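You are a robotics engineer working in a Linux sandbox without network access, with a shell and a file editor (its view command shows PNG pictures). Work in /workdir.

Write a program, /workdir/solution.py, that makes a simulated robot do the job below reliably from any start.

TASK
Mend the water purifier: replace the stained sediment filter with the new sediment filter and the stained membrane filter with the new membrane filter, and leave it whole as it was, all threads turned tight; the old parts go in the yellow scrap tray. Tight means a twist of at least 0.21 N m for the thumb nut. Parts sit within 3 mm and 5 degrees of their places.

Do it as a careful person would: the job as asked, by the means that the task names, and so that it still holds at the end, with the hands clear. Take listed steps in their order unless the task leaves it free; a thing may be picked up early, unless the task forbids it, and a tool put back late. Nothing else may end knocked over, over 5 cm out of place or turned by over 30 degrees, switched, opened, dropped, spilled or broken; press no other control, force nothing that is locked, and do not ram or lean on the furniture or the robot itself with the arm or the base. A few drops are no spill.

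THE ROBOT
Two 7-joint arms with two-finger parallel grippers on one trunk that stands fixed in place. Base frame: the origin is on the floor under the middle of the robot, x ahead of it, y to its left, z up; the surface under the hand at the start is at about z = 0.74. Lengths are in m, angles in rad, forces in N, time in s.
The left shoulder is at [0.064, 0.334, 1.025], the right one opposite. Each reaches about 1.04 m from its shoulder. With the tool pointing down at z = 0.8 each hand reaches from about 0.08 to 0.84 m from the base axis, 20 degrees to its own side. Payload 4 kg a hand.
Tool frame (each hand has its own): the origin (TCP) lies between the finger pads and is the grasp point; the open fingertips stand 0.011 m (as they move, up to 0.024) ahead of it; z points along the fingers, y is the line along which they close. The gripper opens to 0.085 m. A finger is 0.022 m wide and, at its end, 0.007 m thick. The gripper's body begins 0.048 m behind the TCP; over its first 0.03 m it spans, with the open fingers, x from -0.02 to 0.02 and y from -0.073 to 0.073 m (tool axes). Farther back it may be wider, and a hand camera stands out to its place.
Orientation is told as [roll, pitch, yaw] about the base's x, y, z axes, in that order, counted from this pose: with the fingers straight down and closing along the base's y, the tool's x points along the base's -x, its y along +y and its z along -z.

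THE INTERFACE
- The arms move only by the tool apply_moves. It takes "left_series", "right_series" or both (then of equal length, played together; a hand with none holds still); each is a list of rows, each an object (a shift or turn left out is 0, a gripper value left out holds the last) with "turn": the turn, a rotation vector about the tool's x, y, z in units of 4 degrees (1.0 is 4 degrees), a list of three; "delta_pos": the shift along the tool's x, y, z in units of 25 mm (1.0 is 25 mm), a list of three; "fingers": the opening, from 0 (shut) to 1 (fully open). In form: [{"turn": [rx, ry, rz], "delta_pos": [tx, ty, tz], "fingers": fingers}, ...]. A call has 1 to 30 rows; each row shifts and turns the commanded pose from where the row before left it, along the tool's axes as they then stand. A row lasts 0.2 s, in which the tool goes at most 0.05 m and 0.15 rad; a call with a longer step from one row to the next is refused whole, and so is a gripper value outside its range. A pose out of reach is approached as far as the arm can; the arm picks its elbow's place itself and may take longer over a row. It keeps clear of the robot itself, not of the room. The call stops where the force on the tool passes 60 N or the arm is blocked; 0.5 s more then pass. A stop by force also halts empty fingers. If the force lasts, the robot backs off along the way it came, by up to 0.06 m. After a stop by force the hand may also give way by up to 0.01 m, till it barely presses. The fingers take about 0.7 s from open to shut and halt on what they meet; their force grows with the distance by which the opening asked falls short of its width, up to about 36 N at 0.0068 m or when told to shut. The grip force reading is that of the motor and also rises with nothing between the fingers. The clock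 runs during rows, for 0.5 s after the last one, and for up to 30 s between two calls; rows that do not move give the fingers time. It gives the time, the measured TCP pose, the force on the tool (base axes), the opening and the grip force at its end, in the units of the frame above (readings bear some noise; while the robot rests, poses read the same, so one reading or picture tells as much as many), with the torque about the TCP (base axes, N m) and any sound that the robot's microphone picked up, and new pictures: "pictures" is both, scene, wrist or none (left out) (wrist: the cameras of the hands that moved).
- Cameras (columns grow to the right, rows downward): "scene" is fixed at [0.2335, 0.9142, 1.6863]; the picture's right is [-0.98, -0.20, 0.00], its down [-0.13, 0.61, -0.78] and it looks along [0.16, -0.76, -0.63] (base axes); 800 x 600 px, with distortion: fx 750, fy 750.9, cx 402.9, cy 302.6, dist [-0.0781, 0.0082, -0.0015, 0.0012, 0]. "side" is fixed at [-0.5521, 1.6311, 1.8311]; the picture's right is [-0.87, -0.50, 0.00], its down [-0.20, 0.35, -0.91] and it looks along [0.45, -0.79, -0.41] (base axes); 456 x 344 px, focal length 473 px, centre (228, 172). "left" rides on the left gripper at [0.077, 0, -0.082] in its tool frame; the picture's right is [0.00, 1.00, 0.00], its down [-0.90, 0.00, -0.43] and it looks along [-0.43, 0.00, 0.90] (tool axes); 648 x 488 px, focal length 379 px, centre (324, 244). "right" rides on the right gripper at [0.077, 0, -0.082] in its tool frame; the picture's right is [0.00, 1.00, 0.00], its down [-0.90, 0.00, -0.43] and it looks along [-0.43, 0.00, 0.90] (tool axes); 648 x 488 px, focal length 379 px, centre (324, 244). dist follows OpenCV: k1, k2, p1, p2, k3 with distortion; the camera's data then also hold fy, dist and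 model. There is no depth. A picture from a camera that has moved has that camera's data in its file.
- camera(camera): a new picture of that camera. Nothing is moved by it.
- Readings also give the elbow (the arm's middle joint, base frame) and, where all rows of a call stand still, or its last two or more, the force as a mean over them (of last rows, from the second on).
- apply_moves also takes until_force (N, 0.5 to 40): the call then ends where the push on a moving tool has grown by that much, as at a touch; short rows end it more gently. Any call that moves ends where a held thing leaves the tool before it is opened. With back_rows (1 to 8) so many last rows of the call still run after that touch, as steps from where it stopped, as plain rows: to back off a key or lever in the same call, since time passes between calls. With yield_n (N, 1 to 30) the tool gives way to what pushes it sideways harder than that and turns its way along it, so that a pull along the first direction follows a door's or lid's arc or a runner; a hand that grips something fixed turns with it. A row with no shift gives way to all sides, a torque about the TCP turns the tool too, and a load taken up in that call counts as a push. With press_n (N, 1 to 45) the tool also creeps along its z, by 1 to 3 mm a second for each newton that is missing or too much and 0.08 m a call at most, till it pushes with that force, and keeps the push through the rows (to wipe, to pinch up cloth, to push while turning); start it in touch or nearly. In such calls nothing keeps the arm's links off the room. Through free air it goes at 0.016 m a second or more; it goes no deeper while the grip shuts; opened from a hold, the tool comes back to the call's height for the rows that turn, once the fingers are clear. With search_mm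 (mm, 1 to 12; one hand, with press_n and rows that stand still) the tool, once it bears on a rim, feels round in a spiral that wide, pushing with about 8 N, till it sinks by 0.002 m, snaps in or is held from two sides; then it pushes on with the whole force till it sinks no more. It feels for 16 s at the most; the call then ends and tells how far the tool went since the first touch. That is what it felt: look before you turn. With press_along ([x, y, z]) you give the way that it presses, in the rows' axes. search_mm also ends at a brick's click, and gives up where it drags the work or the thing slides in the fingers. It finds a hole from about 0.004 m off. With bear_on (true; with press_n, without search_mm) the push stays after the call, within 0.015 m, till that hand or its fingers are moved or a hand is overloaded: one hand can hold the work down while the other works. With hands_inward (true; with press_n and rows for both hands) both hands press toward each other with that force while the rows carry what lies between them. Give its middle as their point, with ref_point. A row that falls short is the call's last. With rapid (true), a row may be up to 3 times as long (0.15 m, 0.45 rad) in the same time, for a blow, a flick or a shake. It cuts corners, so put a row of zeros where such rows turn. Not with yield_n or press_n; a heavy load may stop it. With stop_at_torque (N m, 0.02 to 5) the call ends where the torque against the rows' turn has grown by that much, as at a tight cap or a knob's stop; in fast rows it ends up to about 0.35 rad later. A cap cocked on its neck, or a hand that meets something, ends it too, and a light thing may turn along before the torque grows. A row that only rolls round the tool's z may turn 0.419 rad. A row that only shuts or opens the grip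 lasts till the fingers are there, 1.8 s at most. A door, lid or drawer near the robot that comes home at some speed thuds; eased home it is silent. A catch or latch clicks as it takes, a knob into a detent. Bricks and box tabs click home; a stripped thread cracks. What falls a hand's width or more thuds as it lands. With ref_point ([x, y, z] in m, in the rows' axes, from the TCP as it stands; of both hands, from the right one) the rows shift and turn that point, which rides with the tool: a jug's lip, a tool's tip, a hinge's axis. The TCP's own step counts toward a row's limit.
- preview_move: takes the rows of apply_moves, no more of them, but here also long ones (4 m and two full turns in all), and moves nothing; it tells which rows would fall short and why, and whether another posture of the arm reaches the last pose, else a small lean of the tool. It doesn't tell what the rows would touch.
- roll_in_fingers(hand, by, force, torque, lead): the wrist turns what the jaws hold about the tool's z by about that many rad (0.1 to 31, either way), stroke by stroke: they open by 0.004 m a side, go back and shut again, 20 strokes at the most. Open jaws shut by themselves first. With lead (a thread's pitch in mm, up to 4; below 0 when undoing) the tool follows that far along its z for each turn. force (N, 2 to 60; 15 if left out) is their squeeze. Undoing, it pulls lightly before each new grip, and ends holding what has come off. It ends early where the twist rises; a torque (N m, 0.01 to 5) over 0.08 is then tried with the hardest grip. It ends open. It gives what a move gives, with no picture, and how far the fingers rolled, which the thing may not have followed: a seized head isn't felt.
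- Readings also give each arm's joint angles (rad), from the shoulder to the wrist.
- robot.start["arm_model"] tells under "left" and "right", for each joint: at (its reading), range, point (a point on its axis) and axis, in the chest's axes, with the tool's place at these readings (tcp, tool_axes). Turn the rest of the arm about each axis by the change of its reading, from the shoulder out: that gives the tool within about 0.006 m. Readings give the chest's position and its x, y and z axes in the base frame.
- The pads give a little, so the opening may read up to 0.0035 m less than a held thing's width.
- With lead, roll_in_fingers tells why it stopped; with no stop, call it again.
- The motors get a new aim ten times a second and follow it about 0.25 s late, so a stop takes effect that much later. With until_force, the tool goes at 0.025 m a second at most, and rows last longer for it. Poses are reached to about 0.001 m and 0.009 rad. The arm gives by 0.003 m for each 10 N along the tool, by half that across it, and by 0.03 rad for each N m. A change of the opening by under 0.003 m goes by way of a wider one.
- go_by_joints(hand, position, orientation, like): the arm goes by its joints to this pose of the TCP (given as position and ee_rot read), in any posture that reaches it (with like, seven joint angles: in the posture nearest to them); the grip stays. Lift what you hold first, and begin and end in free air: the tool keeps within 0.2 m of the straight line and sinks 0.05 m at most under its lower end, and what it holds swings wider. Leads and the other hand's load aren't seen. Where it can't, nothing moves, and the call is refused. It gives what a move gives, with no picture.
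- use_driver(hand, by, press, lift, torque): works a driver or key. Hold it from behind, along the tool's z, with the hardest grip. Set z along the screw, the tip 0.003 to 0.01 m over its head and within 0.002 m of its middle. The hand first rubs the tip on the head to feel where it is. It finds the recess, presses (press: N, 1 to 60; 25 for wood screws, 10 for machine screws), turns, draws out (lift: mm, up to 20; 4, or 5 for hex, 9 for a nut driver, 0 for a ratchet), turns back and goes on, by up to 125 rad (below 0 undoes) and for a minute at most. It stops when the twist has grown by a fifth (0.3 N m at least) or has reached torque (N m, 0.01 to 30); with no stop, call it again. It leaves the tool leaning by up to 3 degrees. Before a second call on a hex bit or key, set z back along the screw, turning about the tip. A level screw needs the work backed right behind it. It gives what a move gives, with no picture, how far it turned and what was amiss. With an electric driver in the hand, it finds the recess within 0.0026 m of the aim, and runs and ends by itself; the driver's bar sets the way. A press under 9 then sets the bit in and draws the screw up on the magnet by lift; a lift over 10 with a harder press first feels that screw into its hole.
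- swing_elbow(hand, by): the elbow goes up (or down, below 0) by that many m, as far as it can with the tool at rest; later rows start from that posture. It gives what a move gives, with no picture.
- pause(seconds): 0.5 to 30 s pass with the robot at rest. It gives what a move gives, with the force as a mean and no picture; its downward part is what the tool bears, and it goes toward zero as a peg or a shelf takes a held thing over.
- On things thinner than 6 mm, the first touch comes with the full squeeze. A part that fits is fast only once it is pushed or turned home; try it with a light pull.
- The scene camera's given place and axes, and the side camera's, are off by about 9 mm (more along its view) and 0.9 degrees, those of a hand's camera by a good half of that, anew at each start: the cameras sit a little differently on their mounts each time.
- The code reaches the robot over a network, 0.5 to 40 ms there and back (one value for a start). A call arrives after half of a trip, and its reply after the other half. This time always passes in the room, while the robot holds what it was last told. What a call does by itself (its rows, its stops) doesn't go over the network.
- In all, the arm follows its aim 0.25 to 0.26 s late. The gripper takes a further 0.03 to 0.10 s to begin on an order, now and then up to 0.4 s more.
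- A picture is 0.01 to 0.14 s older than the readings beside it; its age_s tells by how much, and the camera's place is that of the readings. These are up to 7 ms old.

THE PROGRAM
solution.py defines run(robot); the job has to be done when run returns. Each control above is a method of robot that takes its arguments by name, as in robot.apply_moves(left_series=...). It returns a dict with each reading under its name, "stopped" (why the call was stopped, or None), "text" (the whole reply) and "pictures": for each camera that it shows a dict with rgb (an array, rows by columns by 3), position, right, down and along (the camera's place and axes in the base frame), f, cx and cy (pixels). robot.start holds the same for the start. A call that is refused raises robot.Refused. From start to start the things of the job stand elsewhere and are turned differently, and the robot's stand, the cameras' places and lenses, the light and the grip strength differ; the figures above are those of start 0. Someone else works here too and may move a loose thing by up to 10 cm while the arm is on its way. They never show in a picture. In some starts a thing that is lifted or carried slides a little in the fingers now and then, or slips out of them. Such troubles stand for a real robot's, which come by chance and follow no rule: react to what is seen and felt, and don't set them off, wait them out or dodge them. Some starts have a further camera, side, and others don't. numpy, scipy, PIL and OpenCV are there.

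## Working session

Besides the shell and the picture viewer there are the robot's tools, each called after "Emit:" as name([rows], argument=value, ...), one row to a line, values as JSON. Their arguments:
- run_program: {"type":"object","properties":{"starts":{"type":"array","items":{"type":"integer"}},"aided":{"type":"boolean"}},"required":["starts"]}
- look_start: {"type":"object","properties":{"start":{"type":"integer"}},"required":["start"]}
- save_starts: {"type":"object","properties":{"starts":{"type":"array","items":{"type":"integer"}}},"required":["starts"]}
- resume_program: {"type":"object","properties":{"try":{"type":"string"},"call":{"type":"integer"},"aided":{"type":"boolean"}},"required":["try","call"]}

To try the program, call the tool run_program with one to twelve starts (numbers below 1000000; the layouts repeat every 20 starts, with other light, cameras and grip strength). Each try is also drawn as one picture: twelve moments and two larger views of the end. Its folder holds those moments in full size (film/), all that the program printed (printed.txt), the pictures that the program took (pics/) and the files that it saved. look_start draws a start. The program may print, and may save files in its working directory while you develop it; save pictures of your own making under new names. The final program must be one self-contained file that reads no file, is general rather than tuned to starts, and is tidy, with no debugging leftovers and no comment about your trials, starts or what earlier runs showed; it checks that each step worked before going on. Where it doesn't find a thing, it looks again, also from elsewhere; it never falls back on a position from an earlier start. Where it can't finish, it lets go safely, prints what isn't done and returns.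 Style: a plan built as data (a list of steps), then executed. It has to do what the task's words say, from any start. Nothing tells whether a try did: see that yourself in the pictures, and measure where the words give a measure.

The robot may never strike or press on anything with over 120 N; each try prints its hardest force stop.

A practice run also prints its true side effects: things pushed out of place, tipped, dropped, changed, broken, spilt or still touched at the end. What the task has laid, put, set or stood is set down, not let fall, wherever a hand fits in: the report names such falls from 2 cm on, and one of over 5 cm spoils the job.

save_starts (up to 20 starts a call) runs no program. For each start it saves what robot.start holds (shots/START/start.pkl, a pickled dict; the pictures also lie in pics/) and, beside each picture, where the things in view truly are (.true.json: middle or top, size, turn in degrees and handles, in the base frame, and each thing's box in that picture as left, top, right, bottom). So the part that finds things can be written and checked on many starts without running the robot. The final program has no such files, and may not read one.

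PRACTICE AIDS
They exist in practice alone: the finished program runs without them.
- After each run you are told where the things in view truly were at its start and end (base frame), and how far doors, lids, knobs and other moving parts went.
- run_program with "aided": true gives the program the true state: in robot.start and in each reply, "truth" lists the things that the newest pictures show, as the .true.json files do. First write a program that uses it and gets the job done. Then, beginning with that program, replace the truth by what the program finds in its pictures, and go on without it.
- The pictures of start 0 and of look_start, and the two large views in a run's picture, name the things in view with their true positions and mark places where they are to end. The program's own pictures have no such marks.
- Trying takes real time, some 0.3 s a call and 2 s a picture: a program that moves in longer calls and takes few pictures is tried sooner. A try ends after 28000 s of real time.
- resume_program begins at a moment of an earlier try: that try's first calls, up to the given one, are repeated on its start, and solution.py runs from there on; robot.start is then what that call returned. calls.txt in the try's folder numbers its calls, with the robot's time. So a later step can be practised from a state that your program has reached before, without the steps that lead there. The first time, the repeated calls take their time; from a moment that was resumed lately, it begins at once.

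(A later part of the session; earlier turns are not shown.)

```bash
cd /workdir; cat src/a_head.py src/b_models.py src/c_vision.py
```

```text
"""Mend the water purifier: replace its sediment filter and its membrane filter.

The hand cameras find each thing by fitting a model of plain solids to the edges in
their pictures. The job itself is the list PLAN near the end of this file.
"""
from dataclasses import dataclass, field, replace

import cv2
import numpy as np
from scipy import ndimage
from scipy.optimize import least_squares
from scipy.spatial.transform import Rotation

TABLE = 0.74                               # height of the work surface
DOWN = np.diag([-1.0, 1.0, -1.0])          # tool axes at roll = pitch = yaw = 0


class Trouble(Exception):
    """Something that keeps a step from being done."""


# ---------------------------------------------------------------- frames

def frame(position=(0, 0, 0), turn=(0, 0, 0)):
    """A 4 x 4 frame from a position and a rotation vector."""
    out = np.eye(4)
    out[:3, :3] = Rotation.from_rotvec(turn).as_matrix()
    out[:3, 3] = position
    return out


def level(x, y, z, yaw=0.0):
    return frame((x, y, z), (0, 0, yaw))


def tool_down(x, y, z, yaw=0.0):
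    """The pose of a tool that points down."""
    out = level(x, y, z, yaw)
    out[:3, :3] = out[:3, :3] @ DOWN
    return out


def slanted(point, back, roll=0.0, pitch=0.0):
    """The pose of a tool that aims at a point from so far back, turned from the vertical."""
    return frame(point, (roll, pitch, 0)) @ tool_down(0, 0, back)


def plumb(tool):
    return tool_down(*tool[:3, 3], heading(tool))


def shifted(pose, by):
    return frame(by) @ pose


def at_height(pose, z):
    return shifted(pose, (0, 0, z - pose[2, 3]))


def transform(pose, points):
    return points @ pose[:3, :3].T + pose[:3, 3]


def turned(points, yaw):
    return points @ level(0, 0, 0, yaw)[:2, :2].T


def turn_between(a, b):
    """The rotation vector, in the base frame, that turns frame a into frame b."""
    return Rotation.from_matrix(b[:3, :3] @ a[:3, :3].T).as_rotvec()


def heading(pose):
    """The yaw of a thing or a tool, read from its y axis."""
    return np.arctan2(-pose[0, 1], pose[1, 1])


def wrap(angle, period=2 * np.pi):
    return (angle + period / 2) % period - period / 2


def apart(a, b):
    """The level distance between two frames."""
    return np.hypot(*(a[:2, 3] - b[:2, 3]))


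def ring(radius, count=8, x=0.0):
    angles = np.arange(count) * 2 * np.pi / count
    return np.c_[x + radius * np.cos(angles), radius * np.sin(angles)]


def lattice(xs, ys):
    return np.array([(x, y) for x in xs for y in ys], float)


# ---------------------------------------------------------------- models

PAINT = {'table': (0.62, 0.62, 0.62), 'white': (0.95, 0.95, 0.95), 'steel': (0.7, 0.7, 0.7),
         'slate': (0.27, 0.28, 0.3), 'black': (0.15, 0.15, 0.16), 'brown': (0.5, 0.32, 0.18),
         'orange': (0.85, 0.45, 0.15), 'green': (0.2, 0.58, 0.33), 'blue': (0.15, 0.42, 0.75),
         'purple': (0.45, 0.25, 0.58), 'yellow': (0.8, 0.71, 0.4), 'ochre': (0.46, 0.34, 0.1),
         'gloss': (1.2, 1.2, 1.2), 'unknown': (np.nan,) * 3}
HUES = {'orange': (24, 12), 'yellow': (48, 10), 'green': (145, 25), 'blue': (213, 16), 'purple': (275, 22)}


@dataclass
class Solid:
    """An upright cylinder (size: radius) or box (size: half lengths), with holes (x, radius)."""
    paint: str
    bottom: float
    top: float
    size: object
    at: tuple = (0.0, 0.0)
    holes: tuple = ()

    def hit(self, eye, rays):
        """How far each ray from the eye goes till it meets the solid, and how well lit it is there."""
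        start = eye - (*self.at, 0)

        def slab(axis, low, high):
            return np.sort((np.array([[low], [high]]) - start[axis]) / rays[:, axis], axis=0)

        def tube(x, radius):
            offset = start[:2] - (x, 0)
            a, b = (rays[:, :2] ** 2).sum(1), rays[:, :2] @ offset
            root = np.sqrt(b * b - a * (offset @ offset - radius ** 2))
            return np.array([-b - root, -b + root]) / a

        with np.errstate(all='ignore'):
            spans = [slab(2, self.bottom, self.top)]
            if np.isscalar(self.size):
                spans.append(tube(0, self.size))
            else:
                spans += [slab(axis, -half, half) for axis, half in enumerate(self.size)]
            near, far = np.max([s[0] for s in spans], 0), np.min([s[1] for s in spans], 0)
            light = np.ones(len(rays))
            for hole in self.holes:
                enter, leave = tube(*hole)
                within = (enter < near) & (near < leave)
                near[within], light[within] = leave[within], 0.6
            return np.where((near < far) & (near > 0), near, np.inf), light

    def contains(self, points):
        x, y, z = (points - (*self.at, 0)).T
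        within = np.hypot(x, y) < self.size if np.isscalar(self.size) else (np.abs(np.c_[x, y]) < self.size).all(1)
        for at, radius in self.holes:
            within &= np.hypot(x - at, y) > radius
        return within & (self.bottom < z) & (z < self.top)

    def corners(self):
        """Points that span the solid."""
        outline = ring(self.size, 12) if np.isscalar(self.size) else lattice((-1, 1), (-1, 1)) * self.size
        return np.array([(*xy, z) for xy in outline + self.at for z in (self.bottom, self.top)])

    def outline(self, eye, step):
        """Points, with their directions, on the lines that may show as edges from the eye."""
        rims, posts = [], []
        circles = list(self.holes)
        if np.isscalar(self.size):
            circles.append((0, self.size))
            away = eye[:2] - self.at
            if np.hypot(*away) > self.size:
                angles = np.arctan2(away[1], away[0]) + np.array([-1, 1]) * np.arccos(self.size / np.hypot(*away))
                posts = self.size * np.c_[np.cos(angles), np.sin(angles)]
        else:
            corners = np.array([(-1, -1), (1, -1), (1, 1), (-1, 1)]) * self.size
            for a, b in zip(corners, np.roll(corners, 1, 0)):
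                length = np.hypot(*(b - a))
                along = np.arange(0.005, length - 0.0049, step)[:, None]
                rims.append((a + along * (b - a) / length, np.tile((b - a) / length, (len(along), 1))))
        for x, radius in circles:
            unit = ring(1, int(max(8, 2 * np.pi * radius / step)))
            rims.append((radius * unit + (x, 0), unit[:, ::-1] * (-1, 1)))
        lines = [np.c_[xy, np.full(len(xy), z), way, np.zeros(len(xy))]
                 for xy, way in rims for z in (self.bottom, self.top)]
        lines += [[(*xy, z, 0, 0, 1)] for xy in posts for z in np.arange(self.bottom + step, self.top, 2 * step)]
        lines = np.concatenate(lines)
        return lines[:, :3] + (*self.at, 0), lines[:, 3:]


@dataclass(eq=False)
class Hold:
    """A way to hold a thing."""
    tool: np.ndarray            # the tool's pose in the thing's frame
    width: float                # the opening that reads while it is held
    opening: float              # the opening with which the hand comes and goes
    turns: tuple = (0, np.pi)   # turns of the tool about the vertical that serve as well
    topple: float = None        # of a hold that turns a fallen thing up: the rest of the turn, which it makes by itself
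    slack: float = 0.009        # how far the thing may slide in the fingers, and still be told from one on a rim

    def leaning(self, roll, pitch):
        """The same hold for a tight place: less open, and leaning about the finger pads."""
        tool = self.tool @ frame((0, 0, 0.01), (roll, pitch, 0)) @ frame((0, 0, -0.01))
        return replace(self, tool=shifted(tool, (0, 0, 0.008 * np.hypot(roll, pitch))), opening=self.width + 0.01)


@dataclass(eq=False)
class Kind:
    """A kind of thing as it stands or lies, in a level frame on the surface under it."""
    solids: list
    marks: list                 # (look, height, points) for the coarse search; '-' negates a look
    period: float               # the turn after which it looks the same; 0 if it is round
    hold: Hold = None
    slant: Hold = None          # of a fallen thing: the hold that turns it up
    body: np.ndarray = field(default_factory=frame)     # the frame of the solids
    faint: bool = False         # whether it may look darker than the table as well as lighter

    @property
    def top(self):
        return max(solid.top for solid in self.solids)

    def corners(self):
        return transform(self.body, np.concatenate([solid.corners() for solid in self.solids]))


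YAWS = np.radians(np.arange(0, 360, 15))
QUARTER = np.pi / 2


def filter_kinds(colour, body):
    """A filter standing, and lying."""
    solids = [Solid(body, 0, 0.1243, 0.0252), Solid(colour if body == 'white' else body, 0.0425, 0.1185, 0.0256),
              Solid(colour, 0.12, 0.137, 0.0118), Solid(body, 0.13, 0.152, 0.005)]
    shell, label = ('white', colour) if body == 'white' else ('orange', 'orange')
    standing = Kind(solids, [(colour, 0.137, ring(0.0085)), (shell, 0.124, ring(0.02)), (label, 0.08, ring(0.008))],
                    0, Hold(tool_down(0, 0, 0.11), 0.049, 0.08, YAWS, slack=0.015))
    lying = Kind(solids, [(colour, 0.026, lattice((0.06, 0.064), (-0.005, 0.005))),
                          (label, 0.026, lattice((-0.02, 0, 0.02, 0.035), (-0.017, 0, 0.017))),
                          (shell, 0.026, lattice((-0.06, -0.045), (-0.017, 0, 0.017))),
                          ('-' + label, 0.026, lattice((-0.02, 0.03), (-0.04, 0.04)))],
                 2 * np.pi, Hold(tool_down(0, 0, 0.029), 0.049, 0.08),
                 Hold(slanted((0.027, 0, 0.03), 0, pitch=0.75), 0.049, 0.08, (0,), 0.0),
                 frame((-0.07, 0, 0.0256), (0, QUARTER, 0)))
    return standing, lying


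def walls(paint, top, x, y, thickness):
    half = thickness / 2
    return [wall for side in (-1, 1) for wall in (Solid(paint, 0, top, (half, y), (side * (x - half), 0)),
                                                  Solid(paint, 0, top, (x, half), (0, side * (y - half))))]


SLOTS = {'orange': -0.114, 'green': -0.038, 'blue': 0.038, 'purple': 0.114}
STUD = 0.16
BASE = Kind([Solid('white', 0, 0.031, (0.1793, 0.0544))]
            + [Solid(colour, 0.03, 0.048, 0.031, (x, 0), ((0, 0.026),)) for colour, x in SLOTS.items()]
            + [Solid('steel', 0.03, 0.178, 0.004, (x, 0)) for x in (-STUD, STUD)]
            + [Solid('blue', 0.03, 0.042, 0.0076, (x, 0.038)) for x in (-STUD, STUD)],
            [(colour, 0.045, ring(0.028, x=x)) for colour, x in SLOTS.items()], 2 * np.pi)
TRAY = Kind([Solid('ochre', 0, 0.004, (0.072, 0.097)), *walls('ochre', 0.0445, 0.073, 0.098, 0.001),
             *walls('yellow', 0.045, 0.075, 0.1, 0.003)],
            [('yellow', 0.045, lattice((-0.065, 0, 0.065), (-0.09, -0.03, 0.03, 0.09))),
             ('-yellow', 0.045, lattice((-0.09, 0.09), (-0.08, 0, 0.08))),
             ('-yellow', 0.045, lattice((-0.055, 0, 0.055), (-0.115, 0.115)))], np.pi)
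HOLES = tuple((x, 0.0122) for x in SLOTS.values()) + ((-STUD, 0.0048), (STUD, 0.0048))
PLATE = Kind([Solid('slate', 0, 0.01, (0.1752, 0.024), holes=HOLES), Solid('slate', 0.01, 0.034, (0.017, 0.006)),
              Solid('unknown', 0, 0.0001, (0.17, 0.013))],
             [('dark', 0.01, lattice(np.linspace(-0.165, 0.165, 12), (-0.017, 0.017))),
              ('-dark', 0.01, lattice(np.linspace(-0.15, 0.15, 6), (-0.034, 0.034))),
              ('-dark', 0.01, lattice((-0.187, 0.187), (-0.012, 0.012)))],
             np.pi, Hold(tool_down(0, 0, 0.038), 0.012, 0.036))
PLATE_TIPPED = Kind(PLATE.solids, [(look, 0.025, points * (1, 0.75)) for look, _, points in PLATE.marks], 2 * np.pi,
                    Hold(slanted((0, 0.0112, 0.0318), 0.024, roll=-0.644), 0.01, 0.028, (0,), 0.7),
                    body=frame((0, 0, 0.0252), (-2.214, 0, 0)))


def nut_marks(z):
    return [('dark', z, ring(0.008)), ('-dark', z, ring(0.025, 12))]


NUT = Kind([Solid('black', 0, 0.006, 0.009), Solid('black', 0.006, 0.0175, 0.0147)], nut_marks(0.0175),
           0, Hold(tool_down(0, 0, 0.028), 0.028, 0.044, YAWS))
NUT_SLANT = Hold(slanted((0, 0, 0.015), 0.0175, pitch=0.96), 0.028, 0.044, (0,), 0.0)
NUT_ON_EDGE = Kind(NUT.solids, nut_marks(0.0145), 2 * np.pi, Hold(tool_down(0, 0, 0.027), 0.028, 0.044), NUT_SLANT,
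                   frame((-0.012, 0, 0.0145), (0, QUARTER, 0)))
NUT_UPSIDE_DOWN = replace(NUT, marks=nut_marks(0.0115), hold=replace(NUT.hold, tool=tool_down(0, 0, 0.0255)),
                          slant=NUT_SLANT, body=frame((0, 0, 0.0175), (0, np.pi, 0)))


def pipe_marks(z):
    return [('pale', z, lattice(np.linspace(-0.04, 0.04, 9), (0,))),
            ('-pale', z, lattice(np.linspace(-0.02, 0.02, 4), (-0.014, 0.014))),
            ('-pale', z, lattice((-0.056, 0.056), (0,)))]


PIPE = Kind([Solid('white', 0.02, 0.0265, (0.038, 0.007)), Solid('white', 0.0155, 0.0285, (0.038, 0.004))]
            + [Solid(*part, (x, 0)) for x in (-0.038, 0.038)
               for part in (('blue', 0, 0.0022, 0.0098), ('white', 0.001, 0.029, 0.0095),
                            ('gloss', 0.0289, 0.0291, 0.0085))],
            pipe_marks(0.029), np.pi, Hold(tool_down(0, 0, 0.03), 0.0136, 0.04), faint=True)
PIPE_FALLEN = Hold(tool_down(0, 0, 0.027), 0.0136, 0.032)
PIPE_ON_SIDE = Kind(PIPE.solids, pipe_marks(0.013) + [('pale', 0.016, lattice((-0.038, 0.038), (-0.015, -0.008)))],
                    2 * np.pi, PIPE_FALLEN, replace(PIPE_FALLEN, turns=(0,), topple=0.44),
                    frame((0, -0.022, 0.0096), (-QUARTER, 0, 0)), faint=True)
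PIPE_MOUTHS = [Solid(paint, -depth, 0, radius, (x, 0)) for x in (-0.038, 0.038)
               for paint, depth, radius in (('white', 0.001, 0.0095), ('black', 0.0011, 0.005))]
PIPE_UPSIDE_DOWN = Kind(PIPE.solids + PIPE_MOUTHS, pipe_marks(0.012) + [('dark', 0.03, lattice((-0.038, 0.038), (0,)))],
                        np.pi, PIPE_FALLEN, replace(PIPE_FALLEN, turns=(0,), topple=0.55),
                        frame((0, 0, 0.029), (np.pi, 0, 0)), faint=True)
NUTS = NUT, NUT_ON_EDGE, NUT_UPSIDE_DOWN
PIPES = PIPE, PIPE_ON_SIDE, PIPE_UPSIDE_DOWN


class Thing:
    """A thing and where it is: loose (holder None), in another thing, or in a hand.

    Its kinds are the ways in which it may rest: upright, and then each a turn farther from that.
    """

    def __init__(self, name, kinds, holder=None, local=None):
        self.name, self.kinds, self.kind, self.holder = name, kinds, kinds[0], holder
        self.local, self.lost = (frame(), True) if local is None else (local, False)

    @property
    def pose(self):
        return self.local if self.holder is None else self.holder.pose @ self.local

    @property
    def body(self):
        return self.pose @ self.kind.body

    @property
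    def middle(self):
        return transform(self.body, np.array([0, 0, self.kind.top / 2]))

    @property
    def hang(self):
        """How far below the TCP it reaches when it is carried."""
        return self.kinds[0].hold.tool[2, 3]

    def put(self, pose, holder=None):
        self.holder = holder
        self.local = pose if holder is None else np.linalg.inv(holder.pose) @ pose

    def lose(self):
        self.put(self.pose)
        self.lost = True

    def turn_up(self, topple):
        """Count it as of the next kind toward upright, and as having toppled that way about its x axis."""
        before, self.kind = self.kind, self.kinds[self.kinds.index(self.kind) - 1]
        middle = frame((0, 0, self.kind.top / 2))
        self.local = self.local @ before.body @ middle @ frame(turn=(topple, 0, 0))
        self.local = self.local @ np.linalg.inv(self.kind.body @ middle)


def finger_solids(opening):
    """The fingers in the tool frame, a little too large."""
    inner = opening / 2
    return [solid for side in (-1, 1) for solid in (
        Solid('unknown', -0.03, 0.026, (0.012, 0.009), (0, side * (inner + 0.008))),
        Solid('unknown', -0.06, -0.008, (0.021, 0.04), (0, side * (inner + 0.04))))]


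def hand_points(opening):
    """Points that cover the hand and the wrist, in the tool frame."""
    pad = opening / 2
    tiers = [(FINGERTIP, lattice((-0.011, 0, 0.011), (-pad - 0.012, -pad, pad, pad + 0.012))),
             (-0.015, lattice((-0.02, 0.02), np.linspace(-0.073, 0.073, 9))),
             (-0.048, np.r_[ring(0.06, 12), lattice((0.08, 0.11), (-0.03, 0, 0.03))])]
    tiers += [(z, ring(0.055 if z > -0.25 else 0.065)) for z in np.arange(-0.08, -0.36, -0.03)]
    return np.array([(*xy, z) for z, points in tiers for xy in points])


# ---------------------------------------------------------------- vision

class View:
    """A hand camera's picture, with its colour cast and brightness evened out."""

    def __init__(self, picture, arm):
        rgb = cv2.GaussianBlur(picture['rgb'].astype(np.float32), (0, 0), 0.8)
        sample = rgb[:320:4, ::4].reshape(-1, 3)
        bright = sample.mean(1)
        grey = (np.ptp(sample, axis=1) < 0.25 * bright) & (bright > 0.5 * np.percentile(bright, 90)) & (bright < 245)
        self.image = rgb * (0.62 / np.median(sample[grey] if grey.any() else sample + 1, axis=0))
        self.told = frame(picture['position'])
        self.told[:3, :3] = np.c_[picture['right'], picture['down'], picture['along']]
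        self.focal, self.centre = picture['f'], np.array([picture['cx'], picture['cy']]) - 0.5
        self.arm = arm
        self.hand = [(arm.pose, finger_solids(arm.opening))]
        if arm.held:
            self.hand.append((arm.held.body, arm.held.kind.solids))

    @property
    def pose(self):
        return self.told @ self.arm.mount

    def project(self, points, pose=None):
        local = transform(np.linalg.inv(self.pose if pose is None else pose), points)
        return self.focal * local[..., :2] / np.maximum(local[..., 2:], 1e-3) + self.centre

    def inside(self, pixels, border=3):
        return ((pixels >= border) & (pixels <= np.array(self.image.shape[1::-1]) - 1 - border)).all(-1)

    def colours(self, pixels):
        return cv2.remap(self.image, pixels.astype(np.float32), None, cv2.INTER_LINEAR, borderMode=cv2.BORDER_REPLICATE)

    def cast(self, pixels, things):
        """For each pixel: at what depth it shows one of the things or the hand, and what paint it shows."""
        rays = np.c_[(pixels - self.centre) / self.focal, np.ones(len(pixels))]
        depth, paint = np.full(len(rays), np.inf), np.tile(PAINT['table'], (len(rays), 1))
        for body, solids in [(thing.body, thing.kind.solids) for thing in things] + self.hand:
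            camera = np.linalg.inv(body) @ self.pose
            ways = rays @ camera[:3, :3].T
            for solid in solids:
                reach, light = solid.hit(camera[:3, 3], ways)
                nearer = reach < depth
                depth[nearer], paint[nearer] = reach[nearer], np.outer(light[nearer], PAINT[solid.paint])
        return depth, paint

    def shows(self, thing, scene):
        """Whether a thing ought to be in plain sight."""
        pixels = self.project(transform(thing.body, np.array([(0, 0, 0), (0, 0, thing.kind.top)])))
        return (self.inside(pixels, 40).all() and np.linalg.norm((self.pose - thing.pose)[:3, 3]) < 0.45
                and len(self.expected_edges([thing], scene)[0]) > 30)

    def steps(self, pixels, gaps, things):
        """The steps in colour that the things make across these pixels, and which of them are plain to see."""
        ahead, behind = np.split(self.cast(np.concatenate([pixels + gaps, pixels - gaps]), things)[1], 2)
        return ahead - behind, np.nan_to_num(np.linalg.norm(ahead - behind, axis=1)) > 0.15

    def expected_edges(self, group, scene):
        """The visible edges of a group of things: points, normals in the picture, and steps in colour."""
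        points, ways = [], []
        for thing in group:
            body = thing.body
            eye = transform(np.linalg.inv(body), self.pose[:3, 3])
            for solid in thing.kind.solids:
                step = 5 * np.linalg.norm(eye - (*solid.at, solid.top)) / self.focal
                point, way = solid.outline(eye, step)
                points.append(transform(body, point))
                ways.append(way @ body[:3, :3].T)
        points, ways = np.concatenate(points), np.concatenate(ways)
        pixels = self.project(points)
        normals = (self.project(points + 1e-5 * ways) - pixels)[:, ::-1] * (1, -1)
        normals /= np.linalg.norm(normals, axis=1, keepdims=True) + 1e-12
        things = group + [thing for thing in scene if thing not in group]
        keep = np.flatnonzero(self.inside(pixels))
        for gap in (0.03, 2.0):
            steps, shows = self.steps(pixels[keep], gap * normals[keep], things)
            keep, steps = keep[shows], steps[shows]
        return points[keep], normals[keep], steps

    def found_edges(self, points, normals, steps, reach, faint):
        """Where, along its normal, each expected edge shows in the picture, and how clearly (1 is plain)."""
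        pixels = self.project(points)
        offsets = np.arange(-reach - 1.5, reach + 1.6, 0.5)
        lines = pixels[:, None] + offsets[:, None] * normals[:, None]
        across = normals[:, None, ::-1] * (1, -1)
        profile = sum(self.colours(lines + side * across) for side in (-1.5, 0, 1.5)) / 3
        signal = (profile * steps[:, None]).sum(2) / (steps ** 2).sum(1, keepdims=True)
        slope = (signal[:, 3:] - signal[:, :-3]) / 1.5
        if faint:
            slope = np.maximum(slope, -0.5 * slope)
        offsets = offsets[:-3] + 0.75
        peak = np.zeros(slope.shape, bool)
        peak[:, 1:-1] = (slope[:, 1:-1] >= slope[:, 2:]) & (slope[:, 1:-1] > slope[:, :-2])
        merit = np.where(peak, np.clip(slope, 0, 0.3) * (1 - 0.5 * (offsets / (reach + 1)) ** 2), 0)
        rows, best = np.arange(len(points)), merit.argmax(1).clip(1, len(offsets) - 2)
        before, top, after = (slope[rows, best + k] for k in (-1, 0, 1))
        shift = offsets[best] + 0.25 * np.clip((before - after) / np.minimum(before - 2 * top + after, -1e-6), -2, 2)
        clear = np.where(peak[rows, best], np.clip((top - 0.02) / 0.08, 0, 3), 0)
        return pixels + shift[:, None] * normals, clear

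    def plans(self, grid, heights, things=()):
        """The picture laid onto a grid at each of the heights, and what the hand and the things leave in sight."""
        coarse = lattice(*(np.arange(0, size, 4) for size in self.image.shape[:2]))[:, ::-1]
        depths = self.cast(coarse, things)[0].reshape(-1, (self.image.shape[1] + 3) // 4)
        for z in heights:
            points = np.dstack([grid, np.full(grid.shape[:2], z)])
            pixels = self.project(points)
            seen = self.inside(pixels)
            columns, rows = (pixels[seen] / 4).astype(int).T
            seen[seen] = depths[rows, columns] > (points[seen] - self.pose[:3, 3]) @ self.pose[:3, 2] - 0.01
            yield self.colours(pixels), seen


ON_TABLE = (0.02, 0.02, 1e-6, 1e-6, 1e-6, 0.3)
PROPPED = (0.02, 0.02, 0.01, 0.1, 0.1, 0.3)
FIXED = (1e-6,) * 6
MOUNT_PLAY = (0.005,) * 3 + (0.01,) * 3


def fit(thing, views, scene, play=ON_TABLE, calibrate=False, reaches=(14, 7, 3, 2)):
    """Move a thing, with all that it holds, onto its edges in the views.

    play is how freely it may shift and turn along its own axes. With calibrate, the
    camera's place on the hand is fitted too. Gives the share of the expected edges that
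    were found, along whichever of its x and y axes they tell less about.
    """
    group = [thing] + [other for other in scene if other.holder is thing]
    arm = views[0].arm
    scale = np.r_[play, MOUNT_PLAY if calibrate else []]
    scale[5] *= thing.kind.period > 0
    support = 0.0
    for reach in reaches:
        matches = []
        for view in views:
            points, normals, steps = view.expected_edges(group, scene)
            if len(points):
                pixels, clear = view.found_edges(points, normals, steps, reach, thing.kind.faint)
                strength = np.minimum(np.linalg.norm(steps, axis=1), 0.8)
                matches.append((view, transform(np.linalg.inv(thing.pose), points), normals, pixels, clear, strength))
        if sum(len(match[1]) for match in matches) < 20:
            return 0.0
        clear, strength = (np.concatenate([match[k] for match in matches]) for k in (4, 5))

        def misses(x):
            step = x * scale
            pose = thing.pose @ frame(step[:3], step[3:6])
            mount = frame(step[6:9], step[9:]) if calibrate else np.eye(4)
            return np.concatenate([(view.project(transform(pose, points), view.pose @ mount) - pixels) * normals
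                                   for view, points, normals, pixels, _, _ in matches]).sum(1)

        x = np.zeros(len(scale))
        miss = misses(x)
        slopes = np.array([(misses(0.01 * unit) - miss) / 0.01 for unit in np.eye(len(x))]).T
        for width in np.geomspace(reach, max(0.7, reach / 6), 8):
            weight = clear * strength / (1 + ((miss + slopes @ x) / width) ** 2) ** 2
            x = -np.linalg.solve(slopes.T @ (weight[:, None] * slopes) + np.eye(len(x)), slopes.T @ (weight * miss))
        found = np.minimum(clear, 1) * (np.abs(misses(x)) < 1.5)
        telling = strength[:, None] * (slopes[:, :2] / np.abs(slopes[:, :2]).max(0)) ** 2
        support = (found @ telling / np.maximum(telling.sum(0), 3)).min()
        step = x * scale
        thing.local = thing.local @ frame(step[:3], step[3:6])
        if calibrate:
            arm.mount = arm.mount @ frame(step[6:9], step[9:])
    return support
```

```bash
cd /workdir; cat src/d_find.py src/e_arm.py
```

```text
CELL = 0.003
XS, YS = np.arange(0.1, 0.9, CELL), np.arange(-0.7, 0.5, CELL)      # the grid laid over the table
GRID = lattice(XS, YS).reshape(len(XS), len(YS), 2)


def ramp(value, low, high):
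    return np.clip((value - low) / (high - low), 0, 1)


def likeness(colours, look):
    """How much each cell of a plan picture has a look: a hue, 'white', or 'dark' or 'pale' against its surround."""
    hue, saturation, value = cv2.split(cv2.cvtColor(colours, cv2.COLOR_RGB2HSV))
    if look == 'dark':
        return ramp(value / (cv2.GaussianBlur(value, (0, 0), 0.035 / CELL) + 0.01), 0.8, 0.5)
    if look == 'white':
        return ramp(value, 0.35, 0.55) * ramp(saturation, 0.3, 0.15)
    if look == 'pale':
        return ramp(value - cv2.GaussianBlur(value, (0, 0), 0.01 / CELL), 0, 0.07) * ramp(saturation, 0.3, 0.15)
    middle, spread = HUES[look]
    near = np.exp(-0.5 * (wrap(hue - middle, 360) / spread) ** 2)
    return near * ramp(saturation, 0.22, 0.42) * ramp(value, 0.08, 0.16)


def candidates(kind, parts, views, others, floor, allowed, count=4):
    """The poses on the allowed cells of a level floor at which a kind's marks, and its parts', agree with the views."""
    if not allowed.any():
        return []
    marks = [(look, round(floor + local[2, 3] + z, 3), turned(points, heading(local)) + local[:2, 3])
             for each, local in [(kind, frame())] + [(part.kind, part.local) for part in parts]
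             for look, z, points in each.marks]
    heights = {mark[1] for mark in marks}
    plans = dict(zip(heights, zip(*(view.plans(GRID, heights, others) for view in views))))
    size = max(np.hypot(*mark[2].T).max() for mark in marks)
    pad, maps = int(size / CELL) + 2, {}
    for look, z in {mark[:2] for mark in marks}:
        total, seen_by = 0.003, 0.01
        for colours, seen in plans[z]:
            like = likeness(colours, look.lstrip('-'))
            total, seen_by = total + seen * (1 - like if look[0] == '-' else like), seen_by + seen
        maps[look, z] = np.pad((total / seen_by).astype(np.float32), pad)
    stride = 2 if size > 0.1 else 1
    xs, ys = XS[::stride], YS[::stride]
    best, best_yaw = np.full((len(xs), len(ys)), -np.inf), np.zeros((len(xs), len(ys)))
    for yaw in np.arange(0, kind.period + 1e-6, 0.003 * (1 + stride) / size):
        score = 0
        for look, z, points in marks:
            cells = np.round(turned(points, yaw) / CELL).astype(int) + pad
            total = sum(maps[look, z][i:i + len(XS):stride, j:j + len(YS):stride] for i, j in cells)
            score = score + np.log(0.15 + total / len(cells))
        better = score > best
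        best[better], best_yaw[better] = score[better], yaw
    best[~allowed[::stride, ::stride]] = -np.inf
    poses = []
    while len(poses) < count and best.max() > -np.inf:
        i, j = np.unravel_index(best.argmax(), best.shape)
        poses.append(level(xs[i], ys[j], floor, best_yaw[i, j]))
        best[np.hypot(xs[:, None] - xs[i], ys - ys[j]) < 0.02] = -np.inf
    return poses


def height_map(things):
    """How high the things stand over each cell of the grid."""
    heights = np.zeros((len(XS), len(YS)), np.float32)
    for thing in things:
        for solid in thing.kind.solids:
            corners = transform(thing.body, solid.corners())
            cells = np.round((corners[:, 1::-1] - (YS[0], XS[0])) / CELL).astype(np.int32)
            cover = cv2.fillConvexPoly(np.zeros_like(heights), cv2.convexHull(cells), corners[:, 2].max() - TABLE)
            heights = np.maximum(heights, cover)
    return heights


def around(pose, radius):
    """The cells of the grid within some distance of a pose."""
    return np.hypot(XS[:, None] - pose[0, 3], YS - pose[1, 3]) < radius


def disc(radius):
    cells = int(radius / CELL)
    return np.hypot(*np.ogrid[-cells:cells + 1, -cells:cells + 1]) < cells + 0.5


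def distance_to(cells):
    """The distance from each cell of the grid to the marked ones; below 0 within them."""
    return (ndimage.distance_transform_edt(~cells) - ndimage.distance_transform_edt(cells)) * CELL


def lookup(grid, places, points):
    """The least value of a grid under a set of points, laid out at each of the places."""
    cells = np.round((places[:, None] + points - (XS[0], YS[0])) / CELL).astype(int)
    return grid[cells[..., 0].clip(0, len(XS) - 1), cells[..., 1].clip(0, len(YS) - 1)].min(1)


class Table:
    """Where the table is bare, and what stands on and around it besides the things of the job."""

    def __init__(self, views, scene):
        beside = distance_to(height_map(scene) > 0)
        self.bare = np.zeros(beside.shape, bool)
        steps = []
        for view in views:
            (colours, seen), = view.plans(GRID, [TABLE])
            _, saturation, value = cv2.split(cv2.cvtColor(colours, cv2.COLOR_RGB2HSV))
            step = np.abs(np.gradient(np.log(cv2.GaussianBlur(value, (0, 0), 0.7) + 0.05)))
            plain = seen & (saturation < 0.3) & (value > 0.25) & (np.hypot(*step) < 0.035) & (beside > 0)
            regions, _ = ndimage.label(ndimage.binary_opening(plain, disc(0.01)))
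            touching = np.bincount(regions[beside < 0.025], minlength=regions.max() + 1) > 60
            self.bare |= touching[regions] & (regions > 0)
            steps.append(np.ma.array(step, mask=[~seen] * 2))
        front, wall = (self.border(steps, beside < 0, axis) for axis in (0, 1))
        self.wall = YS[wall]
        self.top = (XS[:, None] > XS[front + 1]) & (YS > YS[wall + 1])
        self.bare = ndimage.binary_closing(self.bare, disc(0.007)) & self.top
        self.clutter = np.where(ndimage.binary_opening(~self.bare & (beside > 0.015), disc(0.007)), 0.22, 0.0)
        self.clutter[:front + 6] = 0.0

    @staticmethod
    def border(steps, taken, axis):
        """The first long straight edge before the things: the table's front (axis 0) or the wall's foot (1)."""
        lines = np.ma.array([np.ma.median(step[axis], axis=1 - axis) for step in steps]).mean(0).filled(1.0)
        first = np.flatnonzero(taken.any(1 - axis))[0]
        return max(np.flatnonzero(lines[:first] > 0.04), default=0)


# ---------------------------------------------------------------- arms

NEAREST, REACH = 0.245, 0.73    # from the shoulder to the wrist, at the least and at the most
WRIST = 0.31                    # from the wrist to the TCP
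FINGERTIP = 0.024               # from the TCP to the ends of the shut fingers
STIFFNESS = 5000                # of the arm across the tool, N / m
CLEAR = 0.96                    # a carried thing's foot travels this high
FREE = 0.926                    # and goes straight up at least this high before it moves sideways
REST = {'left': (0.33, 0.42, 1.18, 0.6), 'right': (0.34, -0.28, 1.2, -0.6)}


class Chain:
    """An arm's kinematics."""

    def __init__(self, start, name):
        model = start['arm_model'][name]
        self.side = 1 if name == 'left' else -1
        self.at, self.range = np.array(model['at']), np.array(model['range'])
        self.points = np.add(model['point'], start['chest position'])
        self.axes = model['axis'] / np.linalg.norm(model['axis'], axis=1, keepdims=True)
        self.tool = frame(np.add(model['tcp'], start['chest position']),
                          Rotation.from_matrix(np.transpose(model['tool_axes'])).as_rotvec())
        self.shoulder = self.points[1]

    def forward(self, joints):
        """The tool's pose, and a point on each joint's axis with its direction."""
        link, points, axes = np.eye(4), [], []
        turns = Rotation.from_rotvec(self.axes * (joints - self.at)[:, None]).as_matrix()
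        for point, axis, turn in zip(self.points, self.axes, turns):
            points.append(transform(link, point))
            axes.append(link[:3, :3] @ axis)
            link = link @ np.r_[np.c_[turn, point - turn @ point], [(0, 0, 0, 1)]]
        return link @ self.tool, np.array(points), np.array(axes)

    def posture(self, goal):
        """Joint angles for a pose, with the elbow high and leaning to the left, away from the wall."""
        upper, fore = np.linalg.norm(self.points[[3, 5]] - self.points[[1, 3]], axis=1)
        wrist = goal[:3, 3] - WRIST * goal[:3, 2] - self.shoulder
        length, ahead = min(np.linalg.norm(wrist), upper + fore - 0.002), wrist / np.linalg.norm(wrist)
        along = (upper ** 2 - fore ** 2 + length ** 2) / (2 * length)
        left = np.cross((0, 0, 1), ahead) / np.hypot(*ahead[:2])
        for lean in np.arange(0.3, 1.0, 0.05):
            out = np.cos(lean) * np.cross(ahead, left) + np.sin(lean) * left
            elbow = along * ahead + np.sqrt(upper ** 2 - along ** 2) * out
            if self.side > 0 or elbow[1] > 0.12:
                break
        upper_yaw, fore_yaw = np.arctan2(*elbow[1::-1]), np.arctan2(*(wrist - elbow)[1::-1])
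        guess = np.array([-self.side * upper_yaw, np.arccos(elbow[2] / upper),
                          self.side * (fore_yaw - upper_yaw), 1.3, 0, 1.4, 0])
        tool, _, axes = self.forward(guess)
        guess[6] = turn_between(tool, goal) @ axes[6]

        def misses(joints):
            tool, points, _ = self.forward(joints)
            beyond = joints - joints.clip(self.range[:, 0] + 0.08, self.range[:, 1] - 0.08)
            return np.r_[100 * (tool - goal)[:3, 3], 30 * turn_between(tool, goal),
                         10 * beyond, points[3] - self.shoulder - elbow]

        return least_squares(misses, guess, max_nfev=40).x


class Arm:
    """An arm with its hand, its camera, and what it holds."""

    def __init__(self, robot, name):
        self.robot, self.name = robot, name
        self.chain = Chain(robot.start, name)
        self.rest = tool_down(*REST[name])
        self.mount, self.calibrated = frame(), False
        self.held = self.hold = None
        self.wall = -np.inf     # the y of the wall on the right
        self.snags = []         # poses at which it met something, or could not go on
        self.read(robot.start)
        self.aim = self.pose

    def read(self, reply):
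        position, angles, self.joints, self.elbow, self.opening, self.force, self.moment = (
            np.array(reply[f'{self.name}_{key}'])
            for key in ('position', 'ee_rot', 'joint angles', 'elbow', 'gripper_width', 'wrist_force', 'moment'))
        self.force = np.array(reply.get(f'{self.name}_mean force', self.force))
        self.pose = frame(position, Rotation.from_euler('xyz', angles).as_rotvec()) @ tool_down(0, 0, 0)

    def call(self, control, **arguments):
        """Use one of the robot's controls. Gives why it stopped early, if it did."""
        try:
            reply = getattr(self.robot, control)(**arguments)
        except self.robot.Refused as refusal:
            raise Trouble(f'{control} was refused: {refusal}')
        self.read(reply)
        stopped = reply['stopped'] or ''
        if self.held and ('left the tool' in stopped or self.opening < self.hold.width / 2):
            thing, self.held, self.aim = self.held, None, self.pose
            thing.lose()
            raise Trouble(f'the {thing.name} slipped out of the fingers')
        return stopped

    def look(self):
        self.call('pause', seconds=0.5)
        return View(self.robot.camera(camera=self.name)['pictures'][self.name], self)

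    def grip(self, opening):
        self.call('apply_moves', **{f'{self.name}_series': [{'fingers': opening / 0.085}]})

    def play(self, shift, turn, count, **guard):
        """Shift (base axes) and turn (tool axes) the tool in so many rows. Gives whether the guard ended that."""
        start = self.aim
        rows = [{'turn': (turn / count / np.radians(4)).tolist(),
                 'delta_pos': (shift @ (start @ frame(turn=turn * row / count))[:3, :3] / count / 0.025).tolist()}
                for row in range(count)]
        for first in range(0, count, 30):
            stopped = self.call('apply_moves', **{f'{self.name}_series': rows[first:first + 30]}, **guard)
            if "row's line" in stopped and np.linalg.norm(shift) > 0.002:
                share = shift @ (self.pose - start)[:3, 3] / (shift @ shift)
                self.aim = shifted(start @ frame(turn=share * turn), share * shift)
                return True
            if stopped:
                self.aim = self.pose
                if "row's line" in stopped or 'the torque grew' in stopped:
                    return True
                raise self.snag(stopped)
        self.aim = shifted(start @ frame(turn=turn), shift)
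        short, askew = np.linalg.norm([(self.pose - self.aim)[:3, 3], turn_between(self.pose, self.aim)], axis=1)
        if short > 0.01 or askew > 0.06:
            self.aim = self.pose
            raise self.snag(f'the {self.name} arm fell short')
        return False

    def snag(self, why):
        """Note the present pose as one to keep away from. Gives the Trouble to raise."""
        self.snags.append(self.pose)
        return Trouble(why)

    def move(self, goal, step=0.012, **guard):
        """Go straight to a pose, by a step a row. Gives whether the guard ended that."""
        shift, turn = (goal - self.aim)[:3, 3], turn_between(self.aim, goal) @ self.aim[:3, :3]
        size = max(np.linalg.norm(shift) / step, np.linalg.norm(turn) / 0.1)
        return size > 0.01 and self.play(shift, turn, int(size) + 1, **guard)

    def lean(self, goal):
        """Go to a pose; if it is slanted, raise the elbow to keep the forearm off the things."""
        self.move(goal)
        if goal[2, 2] > -0.9:
            self.call('swing_elbow', hand=self.name, by=0.4)

    def feel(self, rise, force, step=0.002):
        """Go slowly up or down till the force has grown by so much. Gives whether it did."""
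        return self.move(shifted(self.aim, (0, 0, rise)), step, until_force=force)

    def wiggle(self, radius):
        """Circle once while pressing down lightly, so that a held part finds its hole; then give way sideways."""
        steps = np.diff(np.r_[[(0, 0)], ring(radius, int(4 + 6000 * radius)), [(radius, 0), (0, 0)]], axis=0)
        rows = [{'delta_pos': [*(step / 0.025).tolist(), 0]} for step in steps]
        stopped = self.call('apply_moves', **{f'{self.name}_series': rows}, press_n=2)
        self.aim = self.pose if stopped else at_height(self.aim, self.pose[2, 3])
        self.call('pause', seconds=0.5)
        self.move(shifted(self.aim, (*self.force[:2] / STIFFNESS, 0)))

    def spin(self, angle, rise=0.0, step=0.4, **guard):
        """Turn about the vertical, anticlockwise from above. Gives whether the guard ended that."""
        return self.play(np.array([0, 0, rise]), np.array([0, 0, -angle]), int(abs(angle) / step) + 1, **guard)

    def spin_room(self, way):
        """How far the tool can spin one way (1 or -1). Anticlockwise, the elbow swings toward the wall."""
        room = 1.5 - way * wrap(heading(self.aim) - self.easy_yaw(self.aim[:2, 3], 3.4))
        return min(room, (self.elbow[1] - self.wall - 0.13) / 0.125) if way > 0 else room

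    def travel(self, goal):
        """Go through free air by the joints, in legs that keep close to the straight line."""
        if np.abs(goal - self.aim).max() < 1e-4:
            return
        like = self.chain.posture(goal)
        midway = self.chain.forward((self.joints + like) / 2)[0]
        middle = (self.pose + goal)[:3, 3] / 2
        astray = midway[:3, 3] - middle
        if apart(self.pose, goal) > 0.08 and (np.linalg.norm(astray) > 0.04 or astray[2] < -0.01):
            self.travel(self.drawn_in(tool_down(*middle, heading(midway))))
            return self.travel(goal)
        angles = Rotation.from_matrix(goal[:3, :3] @ DOWN).as_euler('xyz')
        stopped = self.call('go_by_joints', hand=self.name, position=goal[:3, 3].tolist(),
                            orientation=angles.tolist(), like=like.tolist())
        self.aim = self.pose if stopped else goal
        if stopped:
            raise Trouble(stopped)

    def ceiling(self, places):
        """How high the tool can go over places that this arm may work at; 0 over the others."""
        away = np.linalg.norm(places - self.chain.shoulder[:2], axis=-1)
        allowed = (NEAREST < away) & (away < REACH) & ((self.name == 'right') | (places[..., 1] > -0.12))
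        return allowed * (self.chain.shoulder[2] - WRIST + np.sqrt(np.abs(REACH ** 2 - away ** 2)))

    def headroom(self, thing, places):
        """How much higher than it must this arm can lift a thing over these places."""
        return self.ceiling(places) - FREE - thing.hang

    def leeway(self, places):
        """How far a thing at these places could shift and still be within reach."""
        away = np.linalg.norm(places - self.chain.shoulder[:2], axis=-1)
        return np.minimum(away - NEAREST, REACH - 0.02 - away)

    def carrying_height(self):
        return CLEAR + (self.held.hang if self.held else 0.03)

    def drawn_in(self, pose):
        """The pose, moved toward or away from the shoulder as far as is needed to reach it."""
        x, y, z = pose[:3, 3] - self.chain.shoulder
        away = np.hypot(x, y)
        reached = np.clip(away, NEAREST, np.sqrt(REACH ** 2 - (z + WRIST) ** 2))
        return shifted(pose, np.array([x, y, 0]) * (reached / away - 1))

    def under_ceiling(self, pose, z):
        return at_height(pose, min(z, self.ceiling(pose[:2, 3]) or z))

    def upright(self, pose):
        """The pose turned to point straight down, and moved as far off the wall as the hand then needs."""
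        nearest = transform(plumb(pose), hand_points(self.opening))[:, 1].min()
        return shifted(plumb(pose), (0, max(self.wall - nearest, 0), 0))

    def come_over(self, pose, z):
        """Travel at height z to over a pose."""
        self.rise(z)
        self.travel(self.drawn_in(at_height(self.upright(pose), z)))
        self.move(self.under_ceiling(self.upright(pose), z))

    def rise(self, z):
        """Go up to height z, and point straight down there."""
        if self.aim[2, 3] < z - 0.002:
            self.move(self.under_ceiling(self.aim, z), step=0.025)
            self.move(self.drawn_in(at_height(self.aim, z)))
        self.move(self.upright(self.aim))

    def easy_yaw(self, places, turn=1.9):
        """The yaw at which the wrist is so far turned from the end of its range."""
        x, y = (places - self.chain.shoulder[:2]).T
        return np.arctan2(y, x) + self.chain.side * turn

    def strain(self, places, yaw):
        """How awkward a yaw of the tool is over these places."""
        turn = self.chain.side * (yaw - self.easy_yaw(places, 0)) % (2 * np.pi)
        return np.abs(turn - 1.9) + 50 * ((turn < 0.35) | (turn > 5.9))

    def lean_strain(self, places, way):
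        """How awkward it is over these places for the tool to point so far sideways."""
        outward, wrist, lean = places - self.chain.shoulder[:2], places - WRIST * way, np.hypot(*way)
        cramped = (lean > 0.5) & (wrist < (0.22, -0.25)).any(1)
        barred = cramped | (self.ceiling(wrist) < 1.0) | (self.leeway(wrist) < 0.035)
        return 100 * lean * barred + 20 * np.abs(outward @ way) / np.linalg.norm(outward, axis=1)
```

```bash
cd /workdir; cat src/f_bench.py
```

```text
# ---------------------------------------------------------------- the bench

SURE = 0.35                     # the share of its edges that must show for a thing to count as found
LEANS = (-0.2, 0.2, -0.45, 0.45)
LEDGES = (0.035, 0.165)         # heights over the table at which a fallen thing may come to rest on others


def footprint(kind):
    """Points that cover a thing from above."""
    low, high = kind.corners().min(0), kind.corners().max(0)
    return lattice(np.linspace(low[0], high[0], int((high - low)[0] / 0.016) + 2), np.linspace(low[1], high[1], 3))


def nearest_yaw(kind, pose, yaw):
    """The yaw, nearest to this one, at which a thing of this kind looks as it does at this pose."""
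    return yaw + wrap(heading(pose) - yaw, kind.period) if kind.period else yaw


class Bench:
    """The things of the job: where they are, and where there is room."""

    def __init__(self):
        self.base = Thing('purifier', [BASE])
        self.tray = Thing('scrap tray', [TRAY])
        self.table = None
        parts = [('stained sediment filter', filter_kinds('orange', 'brown'), SLOTS['orange'], 0.03),
                 ('carbon filter', filter_kinds('green', 'white'), SLOTS['green'], 0.03),
                 ('stained membrane filter', filter_kinds('blue', 'brown'), SLOTS['blue'], 0.03),
                 ('polishing filter', filter_kinds('purple', 'white'), SLOTS['purple'], 0.03),
                 ('clamp plate', [PLATE, PLATE_TIPPED], 0, 0.155),
                 ('first nut', NUTS, -STUD, 0.165), ('second nut', NUTS, STUD, 0.165),
                 ('first pipe', PIPES, -0.076, 0.168), ('second pipe', PIPES, 0.076, 0.168)]
        self.seats = {name: level(x, 0, z) for name, _, x, z in parts}
        things = [self.base, self.tray] + [Thing(name, kinds, self.base, self.seats[name]) for name, kinds, *_ in parts]
        for use, colour in (('sediment', 'orange'), ('membrane', 'blue')):
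            things.append(Thing(f'new {use} filter', filter_kinds(colour, 'white')))
            self.seats[f'new {use} filter'] = self.seats[f'stained {use} filter']
        self.things = {thing.name: thing for thing in things}

    @property
    def scene(self):
        """The things whose place is known, but for those in a hand."""
        return [thing for thing in self.things.values()
                if not (thing.lost or isinstance(thing.holder, Arm) or thing.holder and thing.holder.lost)]

    def besides(self, thing):
        return [other for other in self.scene if thing not in (other, other.holder)]

    def seat(self, thing):
        return self.base.pose @ self.seats[thing.name]

    def gap(self, thing):
        """How far above its seat a part is."""
        return (thing.pose - self.seat(thing))[2, 3]

    def over_seat(self, thing):
        """Whether a part stands upright in its seat, or on top of it."""
        seat = self.seat(thing)
        askew = nearest_yaw(thing.kind, thing.pose, heading(seat)) - heading(seat)
        return thing.kind is thing.kinds[0] and apart(thing.pose, seat) < 0.008 and abs(askew) < 0.15

    def in_tray(self, thing):
        corners = transform(np.linalg.inv(self.tray.pose) @ thing.pose, thing.kind.corners())
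        return (np.abs(corners[:, :2]) < (0.08, 0.105)).all() and corners[:, 2].min() < 0.012

    # ---- finding

    def guesses(self, thing, views, within, fallen):
        """Where a thing may be: its kind and pose, the play to fit it with, and how much the guess is favoured."""
        kinds, last, near = thing.kinds if fallen else [thing.kind], thing.local, around(thing.local, within)
        parts = [other for other in self.things.values() if other.holder is thing]
        near &= self.table.top if self.table else True
        floors = [(TABLE, near, ON_TABLE, 0.0)]
        if fallen:
            heights = height_map(self.besides(thing))
            floors.append((TABLE + 0.008, near, PROPPED, -0.15))
            for z in LEDGES:
                ledge = ndimage.binary_dilation((heights > 0) & (np.abs(heights - z) < 0.02), disc(0.02))
                floors.append((TABLE + z, near & ledge, PROPPED, -0.15))
            yield kinds[0], self.seat(thing), PROPPED, -0.1
        else:
            yield kinds[0], last, ON_TABLE, 0.15
        for kind in kinds:
            for floor, allowed, play, favour in floors:
                for pose in candidates(kind, parts, views, self.besides(thing), floor, allowed):
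                    yield kind, level(*pose[:3, 3], nearest_yaw(kind, pose, heading(last))), play, favour

    def stands_out(self, thing, views):
        """Whether a thing is clear of the others, and shows enough edges that they do not account for."""
        others, corners = self.besides(thing), thing.kind.solids[0].corners()
        core = transform(thing.body, (corners + corners.mean(0)) / 2)
        if any(solid.contains(transform(np.linalg.inv(other.body), core)).any()
               for other in others for solid in other.kind.solids):
            return False
        own = []
        for view in views:
            points, normals, steps = view.expected_edges([thing], self.scene)
            if len(points):
                clear = view.found_edges(points, normals, steps, 2, thing.kind.faint)[1]
                own += list((clear > 0.5) & ~view.steps(view.project(points), 3 * normals, others)[1])
        return sum(own) > 0.4 * len(own) + 5

    def locate(self, thing, views, within=np.inf, least=SURE, fallen=False):
        """Find a loose thing within some distance of where it was. Gives whether it was found."""
        best, outcome = 0.0, (thing.kind, thing.local, thing.lost)
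        thing.lost = False
        for thing.kind, thing.local, play, favour in self.guesses(thing, views, within, fallen):
            support = fit(thing, views, self.scene, play)
            if support > max(least, best - favour) and (favour > 0 or self.stands_out(thing, views)):
                best, outcome = support + favour, (thing.kind, thing.local, False)
                if favour > 0 and support > 0.55:
                    break
        thing.kind, thing.local, thing.lost = outcome
        if best and fallen and self.over_seat(thing):
            thing.put(shifted(self.seat(thing), (0, 0, max(self.gap(thing), 0))), self.base)
        return best > 0

    def review(self, view, target, least):
        """Compare a view with what is known, and fix the target's place by it. Gives the things that have moved."""
        moved = []
        for thing in self.scene:
            before, large = thing.local, thing.kind not in NUTS + PIPES
            if thing is target:
                thing.lost = not self.locate(thing, [view], 0.13, least)
            elif large and thing.holder is None and view.shows(thing, self.scene):
                if fit(thing, [view], self.scene) < SURE:
                    thing.local = before
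                    thing.lost = self.locate(thing, [view], 0.13, least=0.5) and apart(thing.local, before) > 0.015
            if thing.lost or apart(thing.local, before) > 0.015:
                moved.append(thing)
            elif thing is not target:
                thing.local = before
        return moved

    # ---- room

    def ease(self, arm, hold, heights, floor, places, yaws):
        """How freely the hand can have a hold on a thing on some floor: a score for each of its yaws and places."""
        tool_yaws = yaws + heading(hold.tool)
        score = -0.002 * np.array([arm.strain(places, tool_yaw) + arm.lean_strain(places, turned(hold.tool[:2, 2], yaw))
                                   for yaw, tool_yaw in zip(yaws, tool_yaws)])
        for snag in arm.snags:
            alike = np.cos(tool_yaws - heading(snag))
            score -= np.outer(0.05 + 0.02 * alike ** 2 + 0.01 * alike, np.hypot(*(places - snag[:2, 3]).T) < 0.05)
        hand = transform(hold.tool, hand_points(hold.opening))
        tier_of = (hand[:, 2] - hand[:, 2].min()) // 0.02

        def gaps(standing):
            least = np.full(score.shape, 0.02)
            for tier in (hand[tier_of == index] for index in set(tier_of)):
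                in_way = standing > max(floor + tier[:, 2].min() - TABLE - 0.004, 0.005)
                if in_way.any():
                    room = distance_to(in_way)
                    least = np.minimum(least, [lookup(room, places, turned(tier[:, :2], yaw)) for yaw in yaws])
            return least

        known = gaps(np.where(YS > self.table.wall, heights, np.inf))
        score += known + 2 * (known - 0.004).clip(max=0) + 4 * (known + 0.004).clip(max=0)
        return score + 0.3 * gaps(self.table.clutter)

    def way_in(self, arm, thing, hold, goal):
        """How the hand best gets at a thing: by what hold, how far turned, and what hold it then has.

        In a tight place it leans. A thing that is gripped with a roll squares itself to the pads.
        """
        fitted = thing.holder is self.base
        turns = np.array((0, np.pi) if fitted and thing.kind is not NUT else hold.turns)
        heights = height_map([] if fitted else self.besides(thing))
        options = [(0.0, hold, hold)]
        if hold is thing.kind.hold and not fitted:
            options.append((0.02, hold.leaning(0, 0), hold))
            for lean in LEANS:
                pitched, cost = hold.leaning(0, lean), 0.03 + 0.03 * abs(lean)
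                options += [(cost, hold.leaning(lean, 0), hold)] if thing.kind.period else []
                options.append((cost + 0.01, pitched, pitched))
        best, choice = -np.inf, None
        for cost, coming, holding in options:
            if best + cost > 0.02:
                continue
            score = self.ease(arm, coming, heights, thing.pose[2, 3], thing.pose[None, :2, 3],
                              heading(thing.pose) + turns)[:, 0] - cost
            if thing.kind is thing.kinds[0] and thing.kind.period and goal is not None:
                score -= 0.002 * arm.strain(goal[:2, 3], heading(goal) + turns)
            if score.max() > best:
                best, choice = score.max(), (coming, turns[score.argmax()], holding)
        return choice

    def free_spot(self, thing, arms, taken=()):
        """Where on the table the first arm best sets a thing down, within reach of all the arms."""
        heights = height_map(self.besides(thing) + list(taken))
        heights[height_map([self.tray]) > 0] = 0.16
        floor = np.minimum(distance_to(~self.table.bare) + 0.01, distance_to(heights > 0))
        places = lattice(XS[XS < 0.8][::3], YS[::3])
        places = places[lookup(floor, places, np.zeros((1, 2))) > 0.01]
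        for arm in arms:
            places = places[(arm.headroom(thing, places) > 0.01) & (arm.leeway(places) > 0.03)]
        if not len(places):
            raise Trouble(f'there is no room to put the {thing.name} down')
        holds = {hold: hold for hold in [thing.kind.slant or thing.kind.hold]}
        if thing.holder in arms:
            holds[thing.holder.hold] = replace(thing.holder.hold, tool=np.linalg.inv(thing.local))
        room = np.array([lookup(floor, places, turned(footprint(thing.kind), yaw)) for yaw in YAWS])
        score = (2 * room.clip(max=0.02) + 0.5 * room.clip(max=0.04) - (room < 0.004)
                 + np.min([self.ease(arms[0], hold, heights, TABLE, places, YAWS) for hold in holds.values()], axis=0)
                 + 0.25 * np.minimum(arms[-1].leeway(places), places[:, 1] - self.table.wall - 0.07).clip(max=0.1)
                 - 0.02 * np.linalg.norm(places - self.seat(thing)[:2, 3], axis=1))
        yaw, place = np.unravel_index(score.argmax(), score.shape)
        if room[yaw, place] < 0.004:
            raise Trouble(f'there is no room to put the {thing.name} down')
        return level(*places[place], TABLE, YAWS[yaw])

    def scrap_spot(self, thing, arm):
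        """Where an arm best stands a filter in the tray: in the middle of either half, if that is free."""
        heights = height_map([other for other in self.scene if other is not self.tray])
        inside = lattice(np.linspace(-0.04, 0.04, 5), np.linspace(-0.064, 0.064, 9))
        places, floor = self.tray.pose[:2, 3] + turned(inside, heading(self.tray.pose)), TABLE + 0.004
        score = (self.ease(arm, thing.kind.hold, heights, floor, places, YAWS)
                 + 2 * lookup(distance_to(heights > 0), places, ring(0.026)).clip(max=0.03)
                 - (arm.headroom(thing, places) < 0)
                 - 0.2 * np.hypot(inside[:, 0], np.abs(inside[:, 1]) - 0.048))
        yaw, place = np.unravel_index(score.argmax(), score.shape)
        return level(*places[place], floor, YAWS[yaw])
```

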